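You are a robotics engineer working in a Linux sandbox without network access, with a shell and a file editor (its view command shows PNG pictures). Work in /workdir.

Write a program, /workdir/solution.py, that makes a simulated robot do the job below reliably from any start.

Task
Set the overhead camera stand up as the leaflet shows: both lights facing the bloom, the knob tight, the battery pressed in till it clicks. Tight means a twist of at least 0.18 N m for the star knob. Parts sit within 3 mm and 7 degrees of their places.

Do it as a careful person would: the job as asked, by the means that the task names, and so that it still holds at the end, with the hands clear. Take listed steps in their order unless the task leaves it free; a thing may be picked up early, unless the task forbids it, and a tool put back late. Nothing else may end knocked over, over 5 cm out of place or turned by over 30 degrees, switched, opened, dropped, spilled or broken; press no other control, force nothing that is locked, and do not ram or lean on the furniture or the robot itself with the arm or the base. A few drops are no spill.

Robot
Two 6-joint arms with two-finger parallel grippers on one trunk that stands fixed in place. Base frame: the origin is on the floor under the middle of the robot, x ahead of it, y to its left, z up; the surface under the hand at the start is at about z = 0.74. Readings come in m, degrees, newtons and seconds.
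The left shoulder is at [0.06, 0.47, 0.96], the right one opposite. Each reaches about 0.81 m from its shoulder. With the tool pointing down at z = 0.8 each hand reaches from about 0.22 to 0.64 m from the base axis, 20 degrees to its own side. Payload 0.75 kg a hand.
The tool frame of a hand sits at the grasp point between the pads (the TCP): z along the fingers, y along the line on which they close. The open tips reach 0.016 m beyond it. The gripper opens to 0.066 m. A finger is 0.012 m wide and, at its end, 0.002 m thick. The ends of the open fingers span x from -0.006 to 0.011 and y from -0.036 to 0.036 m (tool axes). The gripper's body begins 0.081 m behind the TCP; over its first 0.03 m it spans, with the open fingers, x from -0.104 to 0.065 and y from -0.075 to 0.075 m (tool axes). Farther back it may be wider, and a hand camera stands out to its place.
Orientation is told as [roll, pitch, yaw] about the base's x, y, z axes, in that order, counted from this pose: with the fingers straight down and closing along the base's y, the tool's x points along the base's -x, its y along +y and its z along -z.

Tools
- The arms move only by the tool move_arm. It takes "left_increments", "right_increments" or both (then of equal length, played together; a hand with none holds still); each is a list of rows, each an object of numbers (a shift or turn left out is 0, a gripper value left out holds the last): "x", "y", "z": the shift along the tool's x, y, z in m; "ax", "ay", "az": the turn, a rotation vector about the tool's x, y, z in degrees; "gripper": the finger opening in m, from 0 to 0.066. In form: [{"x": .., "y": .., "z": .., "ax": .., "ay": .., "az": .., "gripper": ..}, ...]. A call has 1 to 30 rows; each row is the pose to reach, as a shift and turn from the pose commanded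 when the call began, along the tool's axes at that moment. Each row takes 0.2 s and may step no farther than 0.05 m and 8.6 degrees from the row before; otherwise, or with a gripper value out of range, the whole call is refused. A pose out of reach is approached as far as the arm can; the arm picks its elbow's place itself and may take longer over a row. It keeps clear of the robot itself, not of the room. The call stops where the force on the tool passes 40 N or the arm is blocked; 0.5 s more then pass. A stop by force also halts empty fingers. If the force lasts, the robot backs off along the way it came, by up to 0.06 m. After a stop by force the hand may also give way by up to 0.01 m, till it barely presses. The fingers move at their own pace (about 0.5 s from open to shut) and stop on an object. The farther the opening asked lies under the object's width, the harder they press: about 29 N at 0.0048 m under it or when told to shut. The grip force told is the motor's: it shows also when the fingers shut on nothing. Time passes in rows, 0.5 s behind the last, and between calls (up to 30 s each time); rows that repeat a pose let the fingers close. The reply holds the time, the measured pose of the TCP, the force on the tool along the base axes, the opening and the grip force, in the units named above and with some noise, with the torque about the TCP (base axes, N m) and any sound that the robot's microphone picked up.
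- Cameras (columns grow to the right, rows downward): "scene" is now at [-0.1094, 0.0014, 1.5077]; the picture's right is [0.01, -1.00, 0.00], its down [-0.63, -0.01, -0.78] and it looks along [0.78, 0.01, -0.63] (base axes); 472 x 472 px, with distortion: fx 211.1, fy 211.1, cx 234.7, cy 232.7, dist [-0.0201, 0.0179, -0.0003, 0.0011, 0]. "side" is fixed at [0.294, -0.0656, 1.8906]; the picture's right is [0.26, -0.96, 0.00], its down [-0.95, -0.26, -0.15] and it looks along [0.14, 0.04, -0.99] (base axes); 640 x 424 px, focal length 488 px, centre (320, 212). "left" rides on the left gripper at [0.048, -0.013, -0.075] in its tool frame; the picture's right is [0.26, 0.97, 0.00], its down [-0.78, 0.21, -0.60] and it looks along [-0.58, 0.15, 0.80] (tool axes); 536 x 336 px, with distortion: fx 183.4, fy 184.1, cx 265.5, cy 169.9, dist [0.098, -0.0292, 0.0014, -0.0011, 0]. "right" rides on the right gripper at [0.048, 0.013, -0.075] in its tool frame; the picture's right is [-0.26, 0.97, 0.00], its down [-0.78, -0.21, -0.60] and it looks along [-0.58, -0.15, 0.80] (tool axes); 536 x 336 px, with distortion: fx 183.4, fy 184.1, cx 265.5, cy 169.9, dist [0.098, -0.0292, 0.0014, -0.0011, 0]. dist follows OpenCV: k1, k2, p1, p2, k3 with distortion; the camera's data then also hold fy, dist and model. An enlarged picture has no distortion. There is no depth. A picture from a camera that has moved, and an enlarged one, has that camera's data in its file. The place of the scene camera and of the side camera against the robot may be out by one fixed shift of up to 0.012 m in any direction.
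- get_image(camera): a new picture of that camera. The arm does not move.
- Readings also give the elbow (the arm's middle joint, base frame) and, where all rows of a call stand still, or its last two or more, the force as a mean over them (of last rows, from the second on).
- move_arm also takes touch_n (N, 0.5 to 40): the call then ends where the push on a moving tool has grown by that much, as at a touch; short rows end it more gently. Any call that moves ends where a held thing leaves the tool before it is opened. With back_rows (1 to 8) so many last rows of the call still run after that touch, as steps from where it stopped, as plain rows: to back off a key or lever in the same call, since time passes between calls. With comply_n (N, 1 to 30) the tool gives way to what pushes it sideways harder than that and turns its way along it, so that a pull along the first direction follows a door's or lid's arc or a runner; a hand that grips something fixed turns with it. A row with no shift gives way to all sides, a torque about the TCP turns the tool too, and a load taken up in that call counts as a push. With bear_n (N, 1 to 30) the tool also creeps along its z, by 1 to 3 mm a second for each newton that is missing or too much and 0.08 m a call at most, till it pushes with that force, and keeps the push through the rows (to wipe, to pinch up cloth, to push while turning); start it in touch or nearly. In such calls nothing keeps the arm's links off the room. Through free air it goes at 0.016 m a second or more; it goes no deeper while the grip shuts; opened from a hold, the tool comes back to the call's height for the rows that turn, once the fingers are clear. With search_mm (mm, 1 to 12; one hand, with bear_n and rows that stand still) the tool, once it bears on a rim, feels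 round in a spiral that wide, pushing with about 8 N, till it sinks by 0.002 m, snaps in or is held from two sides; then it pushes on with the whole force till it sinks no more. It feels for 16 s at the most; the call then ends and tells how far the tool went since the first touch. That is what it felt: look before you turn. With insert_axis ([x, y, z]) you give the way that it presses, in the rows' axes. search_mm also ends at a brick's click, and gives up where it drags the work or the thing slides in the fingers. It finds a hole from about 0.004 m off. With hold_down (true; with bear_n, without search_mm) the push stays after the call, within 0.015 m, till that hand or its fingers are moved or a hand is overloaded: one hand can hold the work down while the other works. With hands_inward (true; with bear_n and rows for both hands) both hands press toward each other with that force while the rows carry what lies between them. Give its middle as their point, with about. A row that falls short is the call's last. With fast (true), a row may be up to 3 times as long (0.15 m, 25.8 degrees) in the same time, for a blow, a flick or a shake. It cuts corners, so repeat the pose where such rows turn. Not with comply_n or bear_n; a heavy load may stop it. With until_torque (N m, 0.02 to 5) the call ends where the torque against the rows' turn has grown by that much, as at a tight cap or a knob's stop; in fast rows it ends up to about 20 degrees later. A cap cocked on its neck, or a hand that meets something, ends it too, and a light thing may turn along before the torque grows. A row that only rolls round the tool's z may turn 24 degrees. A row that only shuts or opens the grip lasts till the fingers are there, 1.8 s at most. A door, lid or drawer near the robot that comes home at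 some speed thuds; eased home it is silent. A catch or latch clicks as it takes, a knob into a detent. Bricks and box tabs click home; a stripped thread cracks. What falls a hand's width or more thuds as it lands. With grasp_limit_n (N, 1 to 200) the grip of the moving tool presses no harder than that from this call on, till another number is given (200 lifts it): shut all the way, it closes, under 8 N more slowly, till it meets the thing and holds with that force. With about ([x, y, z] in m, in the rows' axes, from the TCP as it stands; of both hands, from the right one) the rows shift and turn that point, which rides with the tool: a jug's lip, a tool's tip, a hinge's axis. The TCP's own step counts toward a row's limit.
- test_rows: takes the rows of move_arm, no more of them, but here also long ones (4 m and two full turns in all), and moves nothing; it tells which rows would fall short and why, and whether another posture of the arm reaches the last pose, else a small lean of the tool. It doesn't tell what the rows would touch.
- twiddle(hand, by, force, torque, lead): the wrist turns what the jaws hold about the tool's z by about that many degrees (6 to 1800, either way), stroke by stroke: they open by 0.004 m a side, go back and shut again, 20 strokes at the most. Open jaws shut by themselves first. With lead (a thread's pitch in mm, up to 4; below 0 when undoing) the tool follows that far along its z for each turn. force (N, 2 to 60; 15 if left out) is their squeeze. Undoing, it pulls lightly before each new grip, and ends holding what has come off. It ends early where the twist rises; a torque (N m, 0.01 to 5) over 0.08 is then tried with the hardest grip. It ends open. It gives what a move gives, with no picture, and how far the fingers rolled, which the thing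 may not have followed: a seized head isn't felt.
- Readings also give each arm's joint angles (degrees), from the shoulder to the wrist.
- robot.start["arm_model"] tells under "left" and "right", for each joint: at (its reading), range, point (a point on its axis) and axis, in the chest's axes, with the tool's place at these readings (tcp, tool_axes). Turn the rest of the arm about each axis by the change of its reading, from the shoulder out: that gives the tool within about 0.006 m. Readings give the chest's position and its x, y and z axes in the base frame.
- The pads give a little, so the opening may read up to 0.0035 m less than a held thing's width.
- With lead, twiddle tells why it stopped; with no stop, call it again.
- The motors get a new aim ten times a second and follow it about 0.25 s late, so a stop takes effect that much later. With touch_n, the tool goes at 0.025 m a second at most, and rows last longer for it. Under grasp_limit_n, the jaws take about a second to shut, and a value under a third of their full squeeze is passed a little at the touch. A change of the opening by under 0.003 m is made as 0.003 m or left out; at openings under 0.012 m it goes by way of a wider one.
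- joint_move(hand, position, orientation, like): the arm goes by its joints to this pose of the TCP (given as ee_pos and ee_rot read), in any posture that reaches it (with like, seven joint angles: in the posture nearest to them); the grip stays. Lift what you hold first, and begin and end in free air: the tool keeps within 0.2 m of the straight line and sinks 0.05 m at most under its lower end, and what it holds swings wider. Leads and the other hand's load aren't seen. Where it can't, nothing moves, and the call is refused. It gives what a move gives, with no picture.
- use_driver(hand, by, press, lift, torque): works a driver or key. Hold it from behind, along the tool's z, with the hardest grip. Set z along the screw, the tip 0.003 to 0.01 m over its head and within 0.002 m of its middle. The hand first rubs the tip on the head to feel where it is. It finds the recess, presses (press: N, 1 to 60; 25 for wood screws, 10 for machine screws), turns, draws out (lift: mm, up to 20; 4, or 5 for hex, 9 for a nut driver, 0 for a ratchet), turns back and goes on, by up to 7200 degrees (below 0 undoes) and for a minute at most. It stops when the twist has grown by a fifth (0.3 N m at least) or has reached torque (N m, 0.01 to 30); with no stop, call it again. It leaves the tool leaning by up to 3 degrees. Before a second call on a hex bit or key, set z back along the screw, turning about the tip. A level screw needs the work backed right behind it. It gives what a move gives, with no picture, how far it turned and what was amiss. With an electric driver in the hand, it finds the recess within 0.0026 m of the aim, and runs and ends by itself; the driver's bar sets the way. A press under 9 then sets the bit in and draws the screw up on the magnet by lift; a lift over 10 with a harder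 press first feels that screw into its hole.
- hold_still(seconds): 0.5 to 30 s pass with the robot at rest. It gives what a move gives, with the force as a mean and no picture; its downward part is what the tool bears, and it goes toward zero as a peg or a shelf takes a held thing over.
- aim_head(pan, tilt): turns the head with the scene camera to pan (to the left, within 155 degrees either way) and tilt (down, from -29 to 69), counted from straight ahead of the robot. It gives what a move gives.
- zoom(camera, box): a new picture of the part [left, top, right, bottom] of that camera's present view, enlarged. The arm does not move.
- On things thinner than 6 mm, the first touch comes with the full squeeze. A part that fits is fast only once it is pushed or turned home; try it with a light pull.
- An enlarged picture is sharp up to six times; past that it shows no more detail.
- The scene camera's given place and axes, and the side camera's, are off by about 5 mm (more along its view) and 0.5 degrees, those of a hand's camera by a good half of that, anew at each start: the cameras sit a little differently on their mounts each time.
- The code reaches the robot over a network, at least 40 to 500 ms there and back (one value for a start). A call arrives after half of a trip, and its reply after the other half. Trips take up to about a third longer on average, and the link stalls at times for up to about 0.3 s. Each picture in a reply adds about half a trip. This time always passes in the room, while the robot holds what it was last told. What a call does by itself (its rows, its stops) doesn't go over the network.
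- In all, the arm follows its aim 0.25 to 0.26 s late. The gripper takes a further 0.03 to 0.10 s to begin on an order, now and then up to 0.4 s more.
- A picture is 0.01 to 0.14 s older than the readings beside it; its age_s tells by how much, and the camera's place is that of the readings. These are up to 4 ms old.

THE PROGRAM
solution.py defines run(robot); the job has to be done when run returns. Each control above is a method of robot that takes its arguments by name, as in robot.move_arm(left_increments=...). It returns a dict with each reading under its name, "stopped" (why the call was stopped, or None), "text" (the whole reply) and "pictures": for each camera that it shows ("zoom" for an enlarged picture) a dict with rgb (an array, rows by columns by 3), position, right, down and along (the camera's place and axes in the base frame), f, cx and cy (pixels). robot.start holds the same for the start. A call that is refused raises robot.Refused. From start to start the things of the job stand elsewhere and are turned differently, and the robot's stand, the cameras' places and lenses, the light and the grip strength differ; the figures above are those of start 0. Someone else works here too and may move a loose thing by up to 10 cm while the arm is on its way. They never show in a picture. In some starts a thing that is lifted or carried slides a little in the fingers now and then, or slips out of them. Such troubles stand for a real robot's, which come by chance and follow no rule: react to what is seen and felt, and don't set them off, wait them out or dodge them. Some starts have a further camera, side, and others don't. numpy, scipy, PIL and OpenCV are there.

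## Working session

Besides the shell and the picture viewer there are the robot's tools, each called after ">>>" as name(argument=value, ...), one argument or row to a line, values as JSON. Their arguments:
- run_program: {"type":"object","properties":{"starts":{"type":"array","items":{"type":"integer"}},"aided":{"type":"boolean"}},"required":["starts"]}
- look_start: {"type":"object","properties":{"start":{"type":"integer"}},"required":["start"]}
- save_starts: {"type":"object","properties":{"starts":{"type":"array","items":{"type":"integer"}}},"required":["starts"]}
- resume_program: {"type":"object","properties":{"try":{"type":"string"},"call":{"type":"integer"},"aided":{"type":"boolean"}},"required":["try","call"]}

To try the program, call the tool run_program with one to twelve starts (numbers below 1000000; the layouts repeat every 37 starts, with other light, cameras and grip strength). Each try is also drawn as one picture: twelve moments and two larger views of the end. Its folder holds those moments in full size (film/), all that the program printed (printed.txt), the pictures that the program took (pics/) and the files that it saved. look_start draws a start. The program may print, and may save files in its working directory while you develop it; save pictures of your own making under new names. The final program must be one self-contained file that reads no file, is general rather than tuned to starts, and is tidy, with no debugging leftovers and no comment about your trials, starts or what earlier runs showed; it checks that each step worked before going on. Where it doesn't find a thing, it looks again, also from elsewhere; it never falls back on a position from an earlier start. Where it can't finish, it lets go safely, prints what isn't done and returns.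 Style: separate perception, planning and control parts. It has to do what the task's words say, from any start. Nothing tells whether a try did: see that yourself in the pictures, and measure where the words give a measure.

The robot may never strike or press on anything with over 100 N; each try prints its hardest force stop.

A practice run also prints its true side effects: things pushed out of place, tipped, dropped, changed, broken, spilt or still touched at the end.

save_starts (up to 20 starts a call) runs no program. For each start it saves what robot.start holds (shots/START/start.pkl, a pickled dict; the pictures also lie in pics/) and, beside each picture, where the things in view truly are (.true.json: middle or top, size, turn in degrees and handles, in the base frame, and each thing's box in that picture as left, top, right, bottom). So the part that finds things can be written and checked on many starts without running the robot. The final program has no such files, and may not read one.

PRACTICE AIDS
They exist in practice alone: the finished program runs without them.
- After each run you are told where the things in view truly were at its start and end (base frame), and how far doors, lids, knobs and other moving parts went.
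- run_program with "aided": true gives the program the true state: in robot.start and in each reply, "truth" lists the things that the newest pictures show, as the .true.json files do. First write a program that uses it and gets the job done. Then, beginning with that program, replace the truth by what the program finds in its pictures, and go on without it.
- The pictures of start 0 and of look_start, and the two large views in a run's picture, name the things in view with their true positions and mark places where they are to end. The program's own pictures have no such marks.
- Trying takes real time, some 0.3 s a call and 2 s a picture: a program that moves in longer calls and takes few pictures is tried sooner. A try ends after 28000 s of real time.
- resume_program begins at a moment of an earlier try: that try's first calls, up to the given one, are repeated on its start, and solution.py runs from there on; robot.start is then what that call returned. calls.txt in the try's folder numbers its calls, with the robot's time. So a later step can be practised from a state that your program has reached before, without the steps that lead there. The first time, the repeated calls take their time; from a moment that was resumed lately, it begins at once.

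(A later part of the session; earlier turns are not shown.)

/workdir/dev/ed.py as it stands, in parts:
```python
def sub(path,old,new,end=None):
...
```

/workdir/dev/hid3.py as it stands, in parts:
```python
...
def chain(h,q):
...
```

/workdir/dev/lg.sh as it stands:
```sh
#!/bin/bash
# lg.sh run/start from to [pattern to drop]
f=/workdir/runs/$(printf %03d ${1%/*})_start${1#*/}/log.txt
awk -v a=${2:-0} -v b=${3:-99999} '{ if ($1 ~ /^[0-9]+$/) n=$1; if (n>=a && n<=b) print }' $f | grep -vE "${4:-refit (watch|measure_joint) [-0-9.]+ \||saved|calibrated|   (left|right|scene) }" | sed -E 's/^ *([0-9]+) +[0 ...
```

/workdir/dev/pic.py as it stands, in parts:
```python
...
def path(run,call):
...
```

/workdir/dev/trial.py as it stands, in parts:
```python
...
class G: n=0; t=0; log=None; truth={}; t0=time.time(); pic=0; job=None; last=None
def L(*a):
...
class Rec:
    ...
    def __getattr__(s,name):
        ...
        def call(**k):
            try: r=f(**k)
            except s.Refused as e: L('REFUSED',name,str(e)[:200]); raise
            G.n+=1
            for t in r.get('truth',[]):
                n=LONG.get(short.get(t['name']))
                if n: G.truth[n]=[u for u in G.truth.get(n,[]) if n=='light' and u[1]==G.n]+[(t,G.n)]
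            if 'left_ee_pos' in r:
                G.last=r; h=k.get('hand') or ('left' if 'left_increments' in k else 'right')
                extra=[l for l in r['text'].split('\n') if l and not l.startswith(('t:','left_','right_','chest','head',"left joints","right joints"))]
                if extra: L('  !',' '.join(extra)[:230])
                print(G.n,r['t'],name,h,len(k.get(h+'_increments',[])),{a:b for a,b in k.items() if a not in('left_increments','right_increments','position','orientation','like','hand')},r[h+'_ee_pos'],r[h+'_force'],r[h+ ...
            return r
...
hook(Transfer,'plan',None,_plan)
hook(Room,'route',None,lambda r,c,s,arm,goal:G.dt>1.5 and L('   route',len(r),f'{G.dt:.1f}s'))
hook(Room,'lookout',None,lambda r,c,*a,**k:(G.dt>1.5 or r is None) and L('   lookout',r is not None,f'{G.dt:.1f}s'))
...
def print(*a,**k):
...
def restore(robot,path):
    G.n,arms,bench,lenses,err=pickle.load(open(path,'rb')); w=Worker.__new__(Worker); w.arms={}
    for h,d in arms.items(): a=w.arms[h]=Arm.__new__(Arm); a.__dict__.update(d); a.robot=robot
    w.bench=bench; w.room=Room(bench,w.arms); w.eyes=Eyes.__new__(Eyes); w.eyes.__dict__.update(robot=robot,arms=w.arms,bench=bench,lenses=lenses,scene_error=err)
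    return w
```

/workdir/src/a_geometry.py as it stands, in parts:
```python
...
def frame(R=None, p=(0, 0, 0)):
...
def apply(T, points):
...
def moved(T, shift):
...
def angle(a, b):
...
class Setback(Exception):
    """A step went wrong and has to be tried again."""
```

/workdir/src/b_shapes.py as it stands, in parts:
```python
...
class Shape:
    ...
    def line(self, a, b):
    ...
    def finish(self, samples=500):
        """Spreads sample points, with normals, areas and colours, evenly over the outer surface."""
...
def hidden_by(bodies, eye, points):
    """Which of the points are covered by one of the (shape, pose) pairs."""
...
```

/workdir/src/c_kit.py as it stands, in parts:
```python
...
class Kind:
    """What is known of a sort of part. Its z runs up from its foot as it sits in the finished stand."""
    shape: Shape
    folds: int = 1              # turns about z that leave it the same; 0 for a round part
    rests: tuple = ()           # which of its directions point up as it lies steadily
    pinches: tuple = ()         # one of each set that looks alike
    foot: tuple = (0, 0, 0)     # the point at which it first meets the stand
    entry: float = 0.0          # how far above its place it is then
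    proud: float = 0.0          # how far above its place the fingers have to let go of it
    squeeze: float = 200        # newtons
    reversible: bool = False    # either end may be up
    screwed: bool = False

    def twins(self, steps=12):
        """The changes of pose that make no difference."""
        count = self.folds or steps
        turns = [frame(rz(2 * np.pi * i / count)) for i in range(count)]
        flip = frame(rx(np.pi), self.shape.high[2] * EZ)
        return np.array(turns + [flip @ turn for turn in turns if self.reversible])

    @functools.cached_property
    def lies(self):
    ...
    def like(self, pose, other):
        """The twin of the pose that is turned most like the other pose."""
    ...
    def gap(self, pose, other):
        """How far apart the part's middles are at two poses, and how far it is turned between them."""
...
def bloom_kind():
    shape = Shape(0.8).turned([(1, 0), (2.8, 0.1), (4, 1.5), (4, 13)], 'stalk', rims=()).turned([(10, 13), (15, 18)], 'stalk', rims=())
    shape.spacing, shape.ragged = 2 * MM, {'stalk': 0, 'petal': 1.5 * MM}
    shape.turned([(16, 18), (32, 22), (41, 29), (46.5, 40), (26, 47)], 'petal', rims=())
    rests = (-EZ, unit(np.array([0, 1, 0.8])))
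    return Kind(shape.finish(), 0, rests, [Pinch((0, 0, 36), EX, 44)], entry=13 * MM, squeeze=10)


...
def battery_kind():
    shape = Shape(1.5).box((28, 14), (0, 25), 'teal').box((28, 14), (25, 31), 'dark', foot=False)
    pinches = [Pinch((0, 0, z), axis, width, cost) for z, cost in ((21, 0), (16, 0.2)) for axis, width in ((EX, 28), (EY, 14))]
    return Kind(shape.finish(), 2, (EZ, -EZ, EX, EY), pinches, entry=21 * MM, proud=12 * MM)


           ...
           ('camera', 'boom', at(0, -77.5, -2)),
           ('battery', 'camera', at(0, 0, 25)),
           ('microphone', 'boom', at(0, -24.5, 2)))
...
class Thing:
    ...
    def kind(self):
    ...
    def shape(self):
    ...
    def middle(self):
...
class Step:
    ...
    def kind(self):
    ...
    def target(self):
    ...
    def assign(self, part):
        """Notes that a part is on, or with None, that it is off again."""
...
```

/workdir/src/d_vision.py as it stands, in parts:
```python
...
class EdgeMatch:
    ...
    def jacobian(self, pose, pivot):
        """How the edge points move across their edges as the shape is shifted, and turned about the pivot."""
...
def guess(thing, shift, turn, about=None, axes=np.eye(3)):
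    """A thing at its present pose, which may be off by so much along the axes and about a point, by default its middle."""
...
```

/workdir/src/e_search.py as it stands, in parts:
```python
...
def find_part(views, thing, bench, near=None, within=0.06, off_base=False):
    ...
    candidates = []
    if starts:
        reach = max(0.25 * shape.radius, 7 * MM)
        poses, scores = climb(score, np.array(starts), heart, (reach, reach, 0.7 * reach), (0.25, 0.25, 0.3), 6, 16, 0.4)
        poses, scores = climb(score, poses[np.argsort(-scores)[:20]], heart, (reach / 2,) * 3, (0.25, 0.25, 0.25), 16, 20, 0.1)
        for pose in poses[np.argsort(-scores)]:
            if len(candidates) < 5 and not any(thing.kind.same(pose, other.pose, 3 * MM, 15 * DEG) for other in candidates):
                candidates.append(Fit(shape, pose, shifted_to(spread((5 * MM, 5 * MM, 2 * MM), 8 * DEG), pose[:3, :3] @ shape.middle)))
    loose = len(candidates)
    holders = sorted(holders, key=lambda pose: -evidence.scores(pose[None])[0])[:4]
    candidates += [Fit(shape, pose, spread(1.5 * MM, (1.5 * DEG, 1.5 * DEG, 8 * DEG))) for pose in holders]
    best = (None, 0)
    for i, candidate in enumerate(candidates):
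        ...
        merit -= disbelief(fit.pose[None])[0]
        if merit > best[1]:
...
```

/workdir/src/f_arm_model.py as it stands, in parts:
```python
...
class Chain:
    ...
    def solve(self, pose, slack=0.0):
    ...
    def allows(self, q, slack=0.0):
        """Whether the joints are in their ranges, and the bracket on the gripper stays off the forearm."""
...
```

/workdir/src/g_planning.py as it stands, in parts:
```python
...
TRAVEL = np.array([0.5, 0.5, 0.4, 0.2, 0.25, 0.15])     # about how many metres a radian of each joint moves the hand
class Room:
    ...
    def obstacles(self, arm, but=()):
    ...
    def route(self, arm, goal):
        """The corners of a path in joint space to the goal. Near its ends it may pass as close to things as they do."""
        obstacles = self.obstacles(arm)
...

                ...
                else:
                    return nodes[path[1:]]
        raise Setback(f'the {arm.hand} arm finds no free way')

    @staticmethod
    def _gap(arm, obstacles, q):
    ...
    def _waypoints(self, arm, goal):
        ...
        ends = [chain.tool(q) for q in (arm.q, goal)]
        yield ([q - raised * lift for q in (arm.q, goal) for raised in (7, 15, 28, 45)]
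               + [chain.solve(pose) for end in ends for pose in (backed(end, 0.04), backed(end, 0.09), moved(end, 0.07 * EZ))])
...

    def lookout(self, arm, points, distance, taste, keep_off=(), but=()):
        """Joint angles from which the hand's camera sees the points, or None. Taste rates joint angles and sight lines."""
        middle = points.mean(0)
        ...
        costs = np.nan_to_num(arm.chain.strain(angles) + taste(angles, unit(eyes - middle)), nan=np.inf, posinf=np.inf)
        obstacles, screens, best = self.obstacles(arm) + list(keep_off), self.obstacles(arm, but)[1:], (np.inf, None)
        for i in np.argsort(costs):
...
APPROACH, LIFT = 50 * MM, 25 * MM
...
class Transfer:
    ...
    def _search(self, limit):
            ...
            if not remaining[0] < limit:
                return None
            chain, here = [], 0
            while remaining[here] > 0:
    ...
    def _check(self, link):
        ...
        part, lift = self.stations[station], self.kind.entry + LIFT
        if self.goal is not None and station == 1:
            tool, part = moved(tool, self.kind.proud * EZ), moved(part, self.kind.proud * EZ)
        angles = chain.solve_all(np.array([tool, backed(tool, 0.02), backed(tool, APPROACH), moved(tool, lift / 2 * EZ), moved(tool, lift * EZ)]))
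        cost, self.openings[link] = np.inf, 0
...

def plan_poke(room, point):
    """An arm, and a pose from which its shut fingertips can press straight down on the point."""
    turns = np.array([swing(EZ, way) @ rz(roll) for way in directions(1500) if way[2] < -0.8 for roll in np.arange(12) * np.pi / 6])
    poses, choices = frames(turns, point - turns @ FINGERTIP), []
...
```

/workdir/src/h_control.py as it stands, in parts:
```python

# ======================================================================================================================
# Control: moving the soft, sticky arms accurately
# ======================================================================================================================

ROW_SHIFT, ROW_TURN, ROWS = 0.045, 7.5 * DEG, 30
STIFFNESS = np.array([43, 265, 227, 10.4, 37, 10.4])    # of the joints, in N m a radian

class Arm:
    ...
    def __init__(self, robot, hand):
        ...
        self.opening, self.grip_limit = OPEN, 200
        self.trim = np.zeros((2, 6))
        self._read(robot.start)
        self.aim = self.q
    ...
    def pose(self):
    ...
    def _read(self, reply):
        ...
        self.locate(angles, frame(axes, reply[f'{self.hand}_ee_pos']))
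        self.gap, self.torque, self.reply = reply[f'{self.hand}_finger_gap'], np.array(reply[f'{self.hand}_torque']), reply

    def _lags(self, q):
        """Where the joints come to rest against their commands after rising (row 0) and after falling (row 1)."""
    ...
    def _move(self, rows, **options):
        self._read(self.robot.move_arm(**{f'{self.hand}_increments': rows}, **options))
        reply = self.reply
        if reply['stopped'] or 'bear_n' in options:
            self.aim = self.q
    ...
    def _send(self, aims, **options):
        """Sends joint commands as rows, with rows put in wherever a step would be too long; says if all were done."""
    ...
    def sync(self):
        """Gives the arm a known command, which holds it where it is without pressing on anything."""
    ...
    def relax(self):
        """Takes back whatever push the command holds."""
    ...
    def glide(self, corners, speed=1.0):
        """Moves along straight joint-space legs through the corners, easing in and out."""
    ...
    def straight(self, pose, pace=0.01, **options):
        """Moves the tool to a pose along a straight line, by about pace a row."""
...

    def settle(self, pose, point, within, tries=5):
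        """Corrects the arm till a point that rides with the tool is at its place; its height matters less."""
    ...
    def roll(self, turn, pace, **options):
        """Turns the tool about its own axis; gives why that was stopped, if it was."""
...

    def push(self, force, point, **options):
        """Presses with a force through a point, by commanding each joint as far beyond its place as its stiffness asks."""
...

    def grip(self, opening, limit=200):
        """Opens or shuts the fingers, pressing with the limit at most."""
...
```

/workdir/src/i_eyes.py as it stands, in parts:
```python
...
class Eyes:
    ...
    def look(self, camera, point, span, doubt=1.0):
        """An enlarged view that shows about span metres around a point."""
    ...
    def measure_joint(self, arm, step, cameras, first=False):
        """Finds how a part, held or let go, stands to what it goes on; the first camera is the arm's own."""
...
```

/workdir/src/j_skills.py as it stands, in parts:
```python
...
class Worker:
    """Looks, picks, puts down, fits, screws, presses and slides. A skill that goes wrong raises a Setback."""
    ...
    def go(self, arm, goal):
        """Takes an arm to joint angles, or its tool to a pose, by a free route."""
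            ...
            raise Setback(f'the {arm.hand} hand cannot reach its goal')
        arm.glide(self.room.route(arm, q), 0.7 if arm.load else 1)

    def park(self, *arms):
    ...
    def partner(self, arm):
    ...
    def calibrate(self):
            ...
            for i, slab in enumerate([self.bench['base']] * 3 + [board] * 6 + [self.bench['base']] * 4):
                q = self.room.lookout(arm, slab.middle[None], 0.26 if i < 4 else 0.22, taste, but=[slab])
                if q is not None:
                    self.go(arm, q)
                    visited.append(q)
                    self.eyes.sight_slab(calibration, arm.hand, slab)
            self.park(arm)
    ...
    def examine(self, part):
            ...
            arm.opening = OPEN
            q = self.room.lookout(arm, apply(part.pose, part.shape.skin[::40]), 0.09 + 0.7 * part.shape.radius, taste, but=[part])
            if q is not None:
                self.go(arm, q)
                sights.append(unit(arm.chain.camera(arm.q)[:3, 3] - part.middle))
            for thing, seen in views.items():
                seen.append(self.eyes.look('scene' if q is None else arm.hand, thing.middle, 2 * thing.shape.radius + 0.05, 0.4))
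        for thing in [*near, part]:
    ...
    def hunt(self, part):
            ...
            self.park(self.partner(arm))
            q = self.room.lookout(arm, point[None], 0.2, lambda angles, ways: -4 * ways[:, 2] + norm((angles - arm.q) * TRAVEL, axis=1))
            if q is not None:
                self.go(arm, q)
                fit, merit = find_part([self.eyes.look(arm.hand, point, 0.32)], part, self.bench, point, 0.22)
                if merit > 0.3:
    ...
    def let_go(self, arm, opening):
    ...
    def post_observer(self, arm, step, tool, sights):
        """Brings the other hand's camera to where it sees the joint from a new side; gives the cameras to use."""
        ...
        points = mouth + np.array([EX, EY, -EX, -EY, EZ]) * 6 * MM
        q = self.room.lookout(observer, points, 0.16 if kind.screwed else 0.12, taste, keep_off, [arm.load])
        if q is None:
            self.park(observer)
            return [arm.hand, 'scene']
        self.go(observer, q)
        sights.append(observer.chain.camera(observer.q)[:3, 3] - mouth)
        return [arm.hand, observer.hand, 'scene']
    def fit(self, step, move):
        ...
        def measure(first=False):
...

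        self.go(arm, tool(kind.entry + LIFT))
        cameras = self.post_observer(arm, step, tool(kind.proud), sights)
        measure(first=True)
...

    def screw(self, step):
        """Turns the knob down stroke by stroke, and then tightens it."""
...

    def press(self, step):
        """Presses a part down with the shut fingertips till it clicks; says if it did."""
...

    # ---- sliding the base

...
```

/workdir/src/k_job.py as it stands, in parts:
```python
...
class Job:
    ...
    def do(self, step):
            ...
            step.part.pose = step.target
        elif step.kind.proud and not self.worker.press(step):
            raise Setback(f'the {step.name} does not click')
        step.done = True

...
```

```bash
cd /workdir && cat > dev/t_route.py <<'EOF'
import sys; sys.path.insert(0,'/workdir/dev')
from trial import *
G.log=sys.stdout
w=restore(None,sys.argv[1])
for h,a in w.arms.items():
    ob=w.room.obstacles(a)
    print(h,a.q/DEG,a.pose[:3,3]*1e3,'allows',a.chain.allows(a.q,8*DEG),'gap',w.room._gap(a,ob,a.q)*1e3,[(i,round(w.room._gap(a,[o],a.q)*1e3)) for i,o in enumerate(ob) if w.room._gap(a,[o],a.q)<0.024],len(ob))
    try: print(w.room.route(a,a.rest)/DEG)
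    except Setback as e: print(e)
EOF
python3 dev/t_route.py runs/023_start9/s8.pkl; python3 dev/t_route.py runs/023_start9/s6.pkl; grep -n "def clearance" -A32 src/b_shapes.py; sed -n '818,824p' runs/023_start9/calls.txt
```

```text
 924    0s ** left [-96.   38.7  88.1  80.5  86.8 110.3] [220.6   2.3 933.2] allows True gap 28.33226807282241 [] 22
 924    1s ** the left arm finds no free way
 924    1s ** right [ 63.7  48.5  26.7  -8.1 107.7 -88.8] [330.7   8.3 990.5] allows True gap 25.166968328738903 [] 22
 924    1s ** [[-18.8 -27.3  98.8   6.2 109.4 -18.9]]
 818    0s ** left [-51.1  32.4  56.4   5.2  91.8 -24.4] [394.4  86.1 990.3] allows True gap 30.0 [] 22
 818    0s ** [[ 14.  -27.2  98.6   4.7 108.9  14.3]]
 818    0s ** right [-18.6 -27.5  98.9   6.5 109.3 -18.8] [ 249.9 -524.8 1149.9] allows True gap 29.65676900734574 [] 22
 818    0s ** [[-18.8 -27.3  98.8   6.2 109.4 -18.9]]
229:def clearance(bodies, obstacles):
230-    """The least gap between two lists of (shape, pose) pairs, up to Shape.NEAR; negative where they overlap."""
231-    least = Shape.NEAR
232-    for (a, pose_a), (b, pose_b) in itertools.product(bodies, obstacles):
233-        middle = (apply(pose_a, a.middle) - pose_b[:3, 3]) @ pose_b[:3, :3]
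234-        if norm(middle - np.clip(middle, b.low, b.high)) < a.radius + least:
235-            between = inv(pose_b) @ pose_a
236-            least = min(least, b.nearest(apply(between, a.cloud)), a.nearest(apply(inv(between), b.cloud)))
237-    return least
818 1422.5 s move_arm
819 1428.8 s move_arm
820 1428.9 s zoom
821 1434.1 s move_arm
822 1434.2 s zoom
823 1439.4 s move_arm
824 1440.5 s aim_head
```

```bash
cd /workdir && dev/lg.sh 23/9 525 660 'refit|saved' | cut -c1-110; dev/lg.sh 23/22 0 445 'refit|saved|calibr| (left|right|scene) \[' | grep 'joint\|\*\*\|step' | cut -c1-110; awk '$1>=415 && $1<456' runs/023_start22/moves.txt | cut -c1-110
```

```text
525 plan column held left cost 3.3 last True w19 tip [-0.8 2.4 53.3] tilts 36>36 open 0,33 to [396.6 86.8 751.
533 joint column [1.7 1.8 57.3] [0.7 0.2 1.2] entry 35 gap 19.3
537 joint column [0.3 -0.3 39.1] [0.2 0.2 0.2] entry 35 gap 19.3
548 joint column [0.4 0.1 34.1] [0.1 0.3 -0.] entry 35 gap 19.3
559 joint column [0.1 -0.3 33.9] [0.4 0.3 0.1] entry 35 gap 19.3
570 joint column [3.1 -0.4 35.8] [-0.2 -0.1 0.2] entry 35 gap 19.3
576 joint column [0.2 -0.3 41.4] [0.1 -0.0 -1.1] entry 35 gap 19.3
583 joint column [3.8 0.1 35.7] [-0.3 -0.2 0.1] entry 35 gap 19.3
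594 joint column [0.4 -0.3 33.6] [-0.1 0.1 0.4] entry 35 gap 19.3
605 joint column [0.6 -0.4 33.9] [0.5 0.3 0.] entry 35 gap 19.3
611 joint column [-0.0 -0.2 41.4] [-0.2 0.2 0.3] entry 35 gap 19.3
622 joint column [3.6 -0.9 35.9] [-0.5 0.1 0.5] entry 35 gap 19.3
628 joint column [0.5 -0.7 34.1] [0.1 0.4 0.4] entry 35 gap 19.3
635 joint column [4.7 -0.2 35.8] [-0.4 -0.2 0.2] entry 35 gap 19.3
641 joint column [0.7 0.3 40.5] [-0.1 0.1 -0.7] entry 35 gap 19.3
647 joint column [0.1 0.5 30.4] [0.0 -0.0 -0.1] entry 35 gap 19.3
654 joint column [-0.2 0.5 1.] [0.1 -0.3 -0.9] entry 35 gap 33.3
654 == step boom
120 == step plinth
145 joint plinth [-1.7 1.9 28.2] [0.4 -0.1 0.] entry 6 gap 54.7
149 joint plinth [-0.5 0.1 13.1] [0.3 -0.2 -0.] entry 6 gap 54.7
159 joint plinth [-0.8 -0.3 1.4] [-0.2 -0.0 -0.] entry 6 gap 54.7
166 joint plinth [-0.7 -0.5 -0.1] [0.4 -0.5 -0.] entry 6 gap 65.8
166 == step bloom
194 joint bloom [0.3 -1.3 38.3] [-1.1 0.2 -0.] entry 13 gap 43.9
200 joint bloom [0.0 1.0 15.] [1.6 0.2 0.] entry 13 gap 43.9
210 joint bloom [-1.2 0.3 6.7] [0.2 -0.5 -0.] entry 13 gap 43.7
217 joint bloom [1.5 -1.1 1.4] [-1.4 -1.0 -0.] entry 13 gap 57.6
217 == step light
243 joint light [-1.4 -0.9 40.8] [-0.2 -0.4 0.4] entry 14 gap 44.9
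247 joint light [1.1 0.9 17.8] [0.2 0.2 -0.6] entry 14 gap 44.9
258 joint light [-0.2 0.1 9.9] [0.1 0.1 -0.1] entry 14 gap 44.9
265 joint light [-0.1 -0.5 0.7] [-0.0 -0.5 -0.] entry 14 gap 58.8
265 == step light
320 joint light [-5.6 0.9 40.2] [0.3 -0.3 -0.1] entry 14 gap 44.9
324 joint light [-1.7 0.5 19.1] [0.4 0.1 -0.2] entry 14 gap 44.9
335 joint light [-0.6 -0.5 11.8] [0.5 0.2 -0.5] entry 14 gap 44.9
345 joint light [0.1 -0.0 9.1] [0.0 0.1 -0.4] entry 14 gap 44.9
352 joint light [-0.3 0.3 0.4] [0.3 0.1 0.9] entry 14 gap 58.8
352 == step column
380 joint column [-2.3 2.9 58.8] [0.6 0.5 0.3] entry 35 gap 19.4
384 joint column [-2.6 2.8 38.2] [0.5 0.3 0.] entry 35 gap 19.2
395 joint column [-0.3 -0.5 31.9] [-0.8 0.2 0.3] entry 35 gap 19.2
402 joint column [0.2 0.3 1.2] [0.1 -0.3 1.] entry 35 gap 33.4
402 == step boom
427 joint boom [-0.8 -2.1 34.2] [0.3 1.0 0.1] entry 11 gap 47.3
431 joint boom [-2.2 0.4 13.4] [0.3 0.5 0.3] entry 11 gap 47.3
442 joint boom [-2.4 -0.0 11.3] [-0.2 0.0 0.2] entry 11 gap 47.3
415 734.8 move_arm left 2 {} [0.4273, 0.4121, 0.7778] [2.7, -0.3, 2.1] [0.01, 0.14, -0.03] 0.0619 0.1
416 736.2 move_arm left 3 {} [0.4268, 0.4119, 0.7769] [4.5, 1.0, 10.7] [-0.16, 0.47, -0.02] 0.0473 33.1
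417 738.6 move_arm left 9 {} [0.4258, 0.4119, 0.8107] [-0.6, 0.7, -7.5] [-0.02, -0.22, -0.01] 0.0473 33.4
420 745.4 move_arm left 28 {} [0.4004, 0.0479, 0.956] [-2.4, 3.6, 0.0] [0.17, 0.06, 0.0] 0.0473 32.9
421 752.8 move_arm right 30 {} [0.4025, -0.1956, 1.1931] [0.1, 0.9, 2.7] [0.02, 0.07, -0.18] 0.0658 0.0
422 757.4 move_arm right 20 {} [0.2732, 0.0334, 0.9487] [-1.4, -6.2, 1.6] [0.0, -0.05, -0.14] 0.0658 0.1
428 759.8 move_arm left 5 {} [0.4001, 0.05, 0.9328] [10.5, -14.9, 0.1] [0.13, 0.13, 0.04] 0.0473 32.3
432 761.3 move_arm left 2 {} [0.4012, 0.0515, 0.9316] [7.3, -9.0, -2.3] [0.07, 0.07, 0.02] 0.0473 32.8
433 762.3 move_arm left 2 {} [0.4011, 0.0512, 0.9313] [-8.7, 11.1, -1.5] [0.13, 0.03, 0.0] 0.0473 32.6
434 763.3 move_arm left 2 {} [0.4012, 0.051, 0.9313] [-6.3, 11.1, -3.2] [-0.04, -0.12, -0.01] 0.0473 33.4
435 764.3 move_arm left 2 {} [0.4003, 0.0502, 0.9344] [0.9, 0.2, -6.1] [-0.07, -0.14, -0.02] 0.0473 33.0
436 765.3 move_arm left 2 {} [0.4, 0.0502, 0.9322] [10.8, -14.5, 0.5] [0.11, 0.13, 0.04] 0.0473 32.8
437 766.3 move_arm left 2 {} [0.4002, 0.0504, 0.9328] [5.1, -8.2, -2.7] [0.14, 0.22, 0.03] 0.0473 33.2
438 768.7 move_arm left 9 {} [0.4016, 0.0505, 0.931] [-0.8, -0.9, 9.1] [0.15, 0.07, 0.05] 0.0473 32.7
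439 774.3 move_arm left 25 {} [0.3998, 0.0493, 0.9309] [-7.6, 9.0, 1.4] [0.0, -0.05, 0.0] 0.0473 32.9
443 776.0 move_arm left 3 {} [0.4008, 0.0507, 0.9312] [-10.1, 13.2, -3.9] [-0.16, -0.06, 0.01] 0.0473 32.6
444 777.0 move_arm left 2 {} [0.4013, 0.0489, 0.9347] [-0.6, 1.7, -5.0] [-0.07, -0.02, 0.0] 0.0473 33.4
445 778.0 move_arm left 2 {} [0.4017, 0.0485, 0.9349] [6.5, -6.2, -2.2] [-0.15, -0.07, 0.0] 0.0473 32.9
446 779.0 move_arm left 2 {} [0.4001, 0.0488, 0.9331] [10.1, -13.6, 0.3] [0.2, 0.03, -0.01] 0.0473 33.4
447 780.0 move_arm left 2 {} [0.4014, 0.0506, 0.933] [8.8, -13.4, -0.4] [0.14, 0.13, 0.04] 0.0473 33.1
448 781.0 move_arm left 2 {} [0.4003, 0.0508, 0.931] [-9.1, 13.0, -3.1] [-0.17, -0.11, 0.01] 0.0473 32.9
449 783.0 move_arm left 7 {} [0.4009, 0.0501, 0.931] [10.3, -13.3, 2.2] [0.21, 0.04, 0.01] 0.0473 33.5
450 788.6 move_arm left 25 {} [0.3998, 0.0495, 0.9309] [-1.9, 3.9, 4.4] [0.06, 0.06, 0.0] 0.0473 33.0
454 790.3 move_arm left 3 {} [0.3994, 0.0505, 0.9313] [-10.2, 12.6, -2.5] [-0.16, -0.13, 0.04] 0.0473 33.5
455 791.3 move_arm left 2 {} [0.3996, 0.0505, 0.9313] [-10.3, 10.7, -3.0] [-0.1, -0.12, -0.02] 0.0473 33.1
```

```bash
cd /workdir && cat > solution.py <<'EOF'
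import sys; sys.path.insert(0,'/workdir/dev')
from trial import *
def run(robot):
    w=Worker(robot); a=w.arms['left']; a.sync()
    a.glide([a.chain.solve(frame(DOWNWARD@rz(0.5),[0.38,0.08,0.99]))])
    np.set_printoptions(precision=2)
    L(a.q/DEG)
    for j in (0,3,4,2,1):
        q0=a.q.copy(); a0=a.aim.copy(); out=[]; st=0.1 if j in(1,2) else 0.05
        for d in list(np.arange(1,17)*st)+list(16*st-np.arange(1,25)*st*(1+(j==1))):
            a._send([a0+np.eye(6)[j]*d*DEG]*1); out.append((a.q[j]-q0[j])/DEG)
        L(j,'lag0',(q0-a0)[j]/DEG,' '.join(f'{x:.2f}' for x in out),(a.q-q0)/DEG)
        out=[]
        for k in range(6):
            c=a0+np.eye(6)[j]*0.1*k*DEG
            a._send([c+np.eye(6)[j]*DEG*(2.5 if j==1 else 0.9)*(1-i//2/10)*(-1)**(i//2) for i in range(20)]+[c]); out.append((a.q[j]-c[j])/DEG)
        L(j,'degauss',' '.join(f'{x:.2f}' for x in out))
EOF
```

```text
(no output)
```

>>> run_program(
  starts=[9],
)

```text
start 9: the program ran to its end; ended at 307 s after 232 calls; force stops 0; side effects: none; picture: runs/027_start9/film.png
truly, at the start (base frame, m): camera stand base middle [0.409, 0.078, 0.762], turned 176.0 degrees; turntable plinth middle [0.311, 0.321, 0.768], turned -88.0 degrees; sample bloom middle [0.307, 0.406, 0.769], turned -88.0 degrees; mini panel light middle [0.505, -0.169, 0.791], turned -88.0 degrees; mini panel light middle [0.44, -0.415, 0.748], turned 143.0 degrees; square column middle [0.489, 0.363, 0.845], turned -88.0 degrees; boom arm middle [0.402, 0.48, 0.772], turned -88.0 degrees; counterweight middle [0.441, 0.295, 0.768], turned -40.0 degrees; cube camera middle [0.334, -0.414, 0.763], turned 174.0 degrees; microphone middle [0.389, -0.124, 0.769], turned -89.0 degrees;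 star knob middle [0.409, 0.541, 0.753], turned 109.0 degrees; camera battery middle [0.494, -0.333, 0.765], turned 39.0 degrees; stand parts board middle [0.407, 0.4, 0.764], turned -88.0 degrees; camera gear board middle [0.437, -0.232, 0.753], turned -88.0 degrees
truly, at the end (base frame, m): camera stand base middle [0.409, 0.078, 0.762], turned 176.0 degrees; turntable plinth middle [0.311, 0.321, 0.768], turned -88.0 degrees; sample bloom middle [0.307, 0.406, 0.769], turned -88.0 degrees; mini panel light middle [0.505, -0.169, 0.791], turned -88.0 degrees; mini panel light middle [0.44, -0.415, 0.748], turned 143.0 degrees; square column middle [0.489, 0.363, 0.845], turned -88.0 degrees; boom arm middle [0.402, 0.48, 0.772], turned -88.0 degrees; counterweight middle [0.441, 0.295, 0.768], turned -40.0 degrees; cube camera middle [0.334, -0.414, 0.763], turned 174.0 degrees; microphone middle [0.389, -0.124, 0.769], turned -89.0 degrees; star knob middle [0.409, 0.541, 0.753], turned 109.0 degrees; camera battery middle [0.494, -0.333, 0.765], turned 39.0 degrees; camera gear board middle [0.437, -0.232, 0.753], turned -88.0 degrees; stand parts board middle [0.407, 0.4, 0.764], turned -88.0 degrees
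```

```bash
cd /workdir && cat runs/027_start9/log.txt
```

```text
   0    1s [-50.58  30.43  59.21   0.17  90.21 -21.88]
   0   10s 0 lag0 0.1941336973374547 0.00 -0.02 -0.02 -0.03 -0.04 -0.05 -0.04 -0.05 -0.04 0.19 0.20 0.16 0.20 0.29 0.42 0.43 0.43 0.44 0.44 0.45 0.44 0.43 0.32 0.28 0.28 0.25 0.23 0.12 0.10 0.08 -0.07 -0.06 -0.19 -0.19 -0.22 -0.24 -0.33 -0.33 -0.33 -0.44 [-0.44  0.67 -0.73  0.07  0.41  0.06]
   0   17s 0 degauss 0.10 -0.14 0.02 0.01 0.01 0.05
   0   28s 3 lag0 0.13385096309355063 -0.00 -0.00 -0.00 0.13 0.13 0.13 0.13 0.13 0.13 0.13 0.35 0.35 0.35 0.35 0.35 0.44 0.44 0.45 0.45 0.45 0.44 0.48 0.48 0.48 0.44 0.45 0.13 0.13 0.13 0.13 0.13 0.13 0.13 0.13 0.13 -0.18 -0.18 -0.18 -0.18 -0.19 [-0.08 -0.01  0.35 -0.19 -0.4   0.02]
   0   35s 3 degauss -0.05 0.12 -0.12 -0.03 -0.01 0.08
   0   45s 4 lag0 -0.24353967596217618 0.01 0.02 0.01 -0.01 0.44 0.48 0.47 0.47 0.46 0.43 0.52 0.55 0.75 0.75 0.85 0.86 0.86 0.88 0.88 0.92 0.94 0.74 0.72 0.71 0.70 0.68 0.71 0.73 0.74 0.65 0.68 0.72 0.47 0.24 0.20 0.17 0.21 0.25 -0.11 -0.12 [ 0.03 -0.04 -0.19 -0.08 -0.12  0.03]
   0   52s 4 degauss 0.05 -0.25 -0.21 -0.22 0.19 -0.32
   0   63s 2 lag0 0.49585321742379546 0.06 -0.00 0.03 0.09 0.16 0.07 0.11 0.16 0.54 0.84 0.97 1.03 1.13 1.20 1.32 1.32 1.36 1.34 1.37 1.33 1.28 1.33 0.92 0.64 0.65 0.64 0.62 0.41 0.41 0.44 0.37 0.24 0.17 -0.10 -0.11 -0.30 -0.37 -0.44 -0.53 -0.62 [ 0.05  0.06 -0.62  0.04  0.47  0.06]
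   0   71s 2 degauss 0.80 0.61 0.68 0.30 0.88 0.46
   0   82s 1 lag0 1.0799193629852308 -0.05 -0.04 -0.06 -0.05 -0.04 -0.04 0.04 0.04 0.01 0.04 0.02 0.71 0.76 0.78 0.79 0.81 0.83 0.83 0.79 0.83 0.86 0.86 0.85 0.83 0.81 0.79 0.77 0.75 0.73 0.53 0.37 0.03 0.00 -0.24 -0.43 -0.84 -0.88 -1.32 -1.34 -1.65 [ 0.05 -1.65 -0.39  0.12  0.15  0.05]
   0   90s 1 degauss 1.11 1.31 1.51 1.57 1.40 1.26
```

```bash
cd /workdir && python3 - <<'EOF'
import sys; sys.path.insert(0,'dev')
from ed import sub
sub('src/h_control.py','[43, 265, 227, 10.4, 37, 10.4])    # of','[150, 280, 420, 50, 160, 10])    # of')
sub('src/h_control.py','''    def push(self, force, point, **options):''','''    def push(self, pose, point, force, stir=True):
        """Presses toward a pose with a force through a point that rides with the tool. Each joint is commanded as far beyond
        its place as its stiffness asks, so the tool does not tilt. The light joints may stir it round meanwhile."""
        q = self.chain.solve(pose, 8 * DEG)
        if q is None:
            raise Setback(f'the {self.hand} hand cannot reach its goal')
        torques, lags = self.chain.jacobian(q).T @ np.r_[force, np.cross(pose[:3, :3] @ point, force)], self._lags(q)
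        aim = q + torques / STIFFNESS - lags.mean(0) + np.diff(lags, axis=0)[0] / 2 * np.clip(torques / 0.5, -1, 1)
        swirl = [np.array([0.5 * np.cos(turn), 0, 0, 0.8 * np.cos(turn), 0.6 * np.sin(turn), 0]) * DEG * np.sin(turn / 6)
                 for turn in np.arange(1, 24 * stir) * np.pi / 4]
        self._send([self.aim + (aim - self.aim) * share for share in (0.25, 0.5, 0.75)] + [aim + step for step in swirl] + [aim] * 2)

''',end='    def grip(')
sub('src/h_control.py','''        self.gap, self.torque, self.reply = reply[f'{self.hand}_finger_gap'], np.array(reply[f'{self.hand}_torque']), reply
''','''        self.gap, self.torque = reply[f'{self.hand}_finger_gap'], np.array(reply[f'{self.hand}_torque'])
        self.clicks += any(line.startswith('heard') and ('snap' in line or 'click' in line) for line in reply['text'].splitlines())
''')
sub('src/h_control.py','''        self.trim = np.zeros((2, 6))
''','''        self.trim, self.clicks = np.zeros((2, 6)), 0
''')
sub('src/h_control.py','''        self._read(self.robot.move_arm(**{f'{self.hand}_increments': rows}, **options))
        reply = self.reply
''','''        reply = self.robot.move_arm(**{f'{self.hand}_increments': rows}, **options)
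        self._read(reply)
''')
sub('src/h_control.py','''            self.reply = reply
''','')
sub('src/h_control.py','def settle(self, pose, point, within, tries=5):','def settle(self, pose, point, within, tries=8):')
sub('src/c_kit.py','''    proud: float = 0.0          # how far above its place the fingers have to let go of it
    squeeze: float = 200        # newtons
''','''    squeeze: float = 200        # newtons
    push: float = 5             # newtons that ease it in
''')
sub('src/c_kit.py','''    screwed: bool = False
''','''    screwed: bool = False
    clicks: bool = False
''')
sub('src/c_kit.py','entry=13 * MM, squeeze=10)','entry=13 * MM, squeeze=10, push=1.5)')
sub('src/c_kit.py','''for z, cost in ((21, 0), (16, 0.2)) for axis, width in ((EX, 28), (EY, 14))]
    return Kind(shape.finish(), 2, (EZ, -EZ, EX, EY), pinches, entry=21 * MM, proud=12 * MM)''','''for z, cost in ((25, 0), (18, 0)) for axis, width in ((EX, 28), (EY, 14))]
    return Kind(shape.finish(), 2, (EZ, -EZ, EX, EY), pinches, entry=16 * MM, clicks=True)''')
sub('src/c_kit.py',"('battery', 'camera', at(0, 0, 25))","('battery', 'camera', at(0, 0, 30))")
sub('src/g_planning.py','''        if self.goal is not None and station == 1:
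            tool, part = moved(tool, self.kind.proud * EZ), moved(part, self.kind.proud * EZ)
''','')
sub('src/g_planning.py','''

def plan_poke(''','',end='')
sub('src/g_planning.py','''        yield ([q - raised * lift for q''','''        yield ([arm.rest] + [q - raised * lift for q''')
sub('src/g_planning.py','''        """Joint angles from which the hand's camera sees the points, or None. Taste rates joint angles and sight lines."""''','''        """A route to where the hand's camera sees the points, or None. Taste rates joint angles and sight lines."""''')
sub('src/g_planning.py','''        obstacles, screens, best = self.obstacles(arm)''','''        obstacles, screens = self.obstacles(arm) + list(keep_off), self.obstacles(arm, but)[1:]
        for _ in range(3):
            best = (np.inf, None)
            for i in np.argsort(costs):
                if costs[i] >= best[0]:
                    break
                if self._gap(arm, obstacles, angles[i]) > 20 * MM:
                    best = min(best, (costs[i] + 3 * hidden_by(screens, eyes[i], points).mean(), i), key=lambda entry: entry[0])
                else:
                    costs[i] = np.inf
            if best[1] is None:
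                break
            route = self.route(arm, angles[best[1]])
            if route is not None:
                return route
            costs[norm((angles - angles[best[1]]) * TRAVEL, axis=1) < 0.2] = np.inf
        return None
''',end='''

# ======================================================================================================================
# Planning: how to grip''')
sub('src/g_planning.py','''        """The corners of a path in joint space to the goal. Near its ends it may pass as close to things as they do."""''','''        """The corners of a path in joint space to the goal, or None. Near its ends it may pass as close to things as they do."""''')
sub('src/g_planning.py','''        raise Setback(f'the {arm.hand} arm finds no free way')
''','''        return None
''')
J='src/j_skills.py'
sub(J,'''        arm.glide(self.room.route(arm, q), 0.7 if arm.load else 1)
''','''        route, partner = self.room.route(arm, q), self.partner(arm)
        if route is None and not partner.load and (retreat := self.room.route(partner, partner.rest)) is not None:
            partner.glide(retreat)
            route = self.room.route(arm, q)
        if route is None:
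            raise Setback(f'the {arm.hand} arm finds no free way')
        arm.glide(route, 0.7 if arm.load else 1)

    def peer(self, arm, *arguments, **options):
        """Takes a hand to a lookout, and says whether there was one."""
        route = self.room.lookout(arm, *arguments, **options)
        if route is not None:
            arm.glide(route)
        return route is not None
''')
sub(J,'''                q = self.room.lookout(arm, slab.middle[None], 0.26 if i < 4 else 0.22, taste, but=[slab])
                if q is not None:
                    self.go(arm, q)
                    visited.append(q)
''','''                if self.peer(arm, slab.middle[None], 0.26 if i < 4 else 0.22, taste, but=[slab]):
                    visited.append(arm.q)
''')
sub(J,'''            q = self.room.lookout(arm, apply(part.pose, part.shape.skin[::40]), 0.09 + 0.7 * part.shape.radius, taste, but=[part])
            if q is not None:
                self.go(arm, q)
                sights''','''            close = self.peer(arm, apply(part.pose, part.shape.skin[::40]), 0.09 + 0.7 * part.shape.radius, taste, but=[part])
            if close:
                sights''')
sub(J,"self.eyes.look('scene' if q is None else arm.hand,","self.eyes.look(arm.hand if close else 'scene',")
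sub(J,'''            q = self.room.lookout(arm, point[None], 0.2, lambda angles, ways: -4 * ways[:, 2] + norm((angles - arm.q) * TRAVEL, axis=1))
            if q is not None:
                self.go(arm, q)
''','''            if self.peer(arm, point[None], 0.2, lambda angles, ways: -4 * ways[:, 2] + norm((angles - arm.q) * TRAVEL, axis=1)):
''')
sub(J,'''        q = self.room.lookout(observer, points, 0.16 if kind.screwed else 0.12, taste, keep_off, [arm.load])
        if q is None:
            self.park(observer)
            return [arm.hand, 'scene']
        self.go(observer, q)
''','''        if not self.peer(observer, points, 0.16 if kind.screwed else 0.12, taste, keep_off, [arm.load]):
            self.park(observer)
            return [arm.hand, 'scene']
''')
sub(J,'''        self.go(arm, tool(kind.entry + LIFT))
        cameras =''','''        def foot():
            return apply(arm.held, np.array(kind.foot))

        down = -step.target[:3, 2]
        self.go(arm, tool(kind.entry + LIFT))
        cameras = self.post_observer(arm, step, tool(0), sights)
        measure(first=True)
        for attempt in range(12):
            if attempt % 3 == 0:
                arm.straight(tool(kind.entry + 6 * MM), pace=5 * MM, learn=attempt == 0)
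                if attempt or part.shape.ragged:
                    cameras = self.post_observer(arm, step, tool(0), sights)
                measure()
            aside = step.target[:3, :3] @ rz(2.4 * attempt)[:, 0] * 0.35 * MM * np.sqrt(max(attempt - 2, 0))
            for _ in range(3):
                arm.straight(tool(kind.entry + 3.5 * MM, aside), pace=2 * MM, learn=False)
                arm.settle(tool(kind.entry + 3.5 * MM, aside), foot(), 0.5 * MM)
                arm.straight(tool(kind.entry - 3 * MM, aside), pace=1 * MM, learn=False)
                if norm(step.miss(moved(part.pose, -aside))[:2]) < 1.2 * MM or step.miss(part.pose)[2] < kind.entry - 2.5 * MM:
                    break
            arm.push(tool(kind.entry - 4 * MM, aside), foot(), kind.push * down)
            measure()
            if step.miss(part.pose)[2] < kind.entry - 2.5 * MM and norm(step.miss(part.pose)[:2]) < 2.5 * MM:
                break
        else:
            arm.straight(moved(arm.pose, LIFT * EZ), learn=False)
            raise Setback(f'the {part.name} does not go in')
        depth, clicks = 6 * MM * kind.screwed, arm.clicks
        arm.straight(tool(depth - 1 * MM), pace=2 * MM, learn=False)
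        for force in np.arange(6, 25, 3) if kind.clicks else kind.push * np.array([0.6, 1.2]):
            if arm.clicks > clicks or not kind.clicks and step.miss(part.pose)[2] < depth + 0.5 * MM:
                break
            arm.push(tool(depth), foot(), force * down, stir=not kind.clicks or force > 16)
        if kind.screwed:
            arm.relax()
            arm.roll(160 * DEG - arm.q[5], 15 * DEG, bear_n=5)
        step.assign(part)
        self.let_go(arm, move.end_opening)
        part.pose = kind.like(part.pose, step.target)
        self.check(step, arm, cameras, depth + (2.5 if kind.clicks and arm.clicks == clicks else 5) * MM)

    def check(self, step, arm, cameras, height):
        """Sees that a part is in its place, or no more than a height above it."""
        part = step.part
        shows = self.eyes.measure_joint(arm, step, cameras)
        miss = step.miss(part.pose)
        turn = angle(part.pose[:3, 2], step.target[:3, 2]) if step.kind.screwed else step.kind.gap(part.pose, step.target)[1]
        if not shows or norm(miss[:2]) > 3 * MM or miss[2] > height or turn > 9 * DEG:
            step.assign(None)
            raise Setback(f'the {part.name} is not in its place')

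''',end='    def screw(')
sub(J,'''    def press(self, step):''','',end='    # ---- sliding the base')
sub('src/k_job.py','''        elif step.kind.proud and not self.worker.press(step):
            raise Setback(f'the {step.name} does not click')
''','')
sub('src/e_search.py','''    loose = len(candidates)
''','''    if near is not None and thing.pose is not None:
        candidates.append(guess(thing, 3 * MM, 4 * DEG))
    loose = len(candidates)
''')
sub('dev/trial.py',"L('   route',len(r),","L('   route',r is not None and len(r),")
sub('dev/trial.py',"a.__dict__.update(d);","a.clicks=0; a.__dict__.update(d);")
sub('dev/trial.py',"startswith(('t:',","startswith(('stops so far','t:',")
EOF
cp dev/whole.py solution.py; python3 -c "
import sys; sys.path.insert(0,'dev')
from trial import *"; grep -n 'proud\|\.reply\|stir(' src/*.py dev/trial.py
```

```text
(no output)
```

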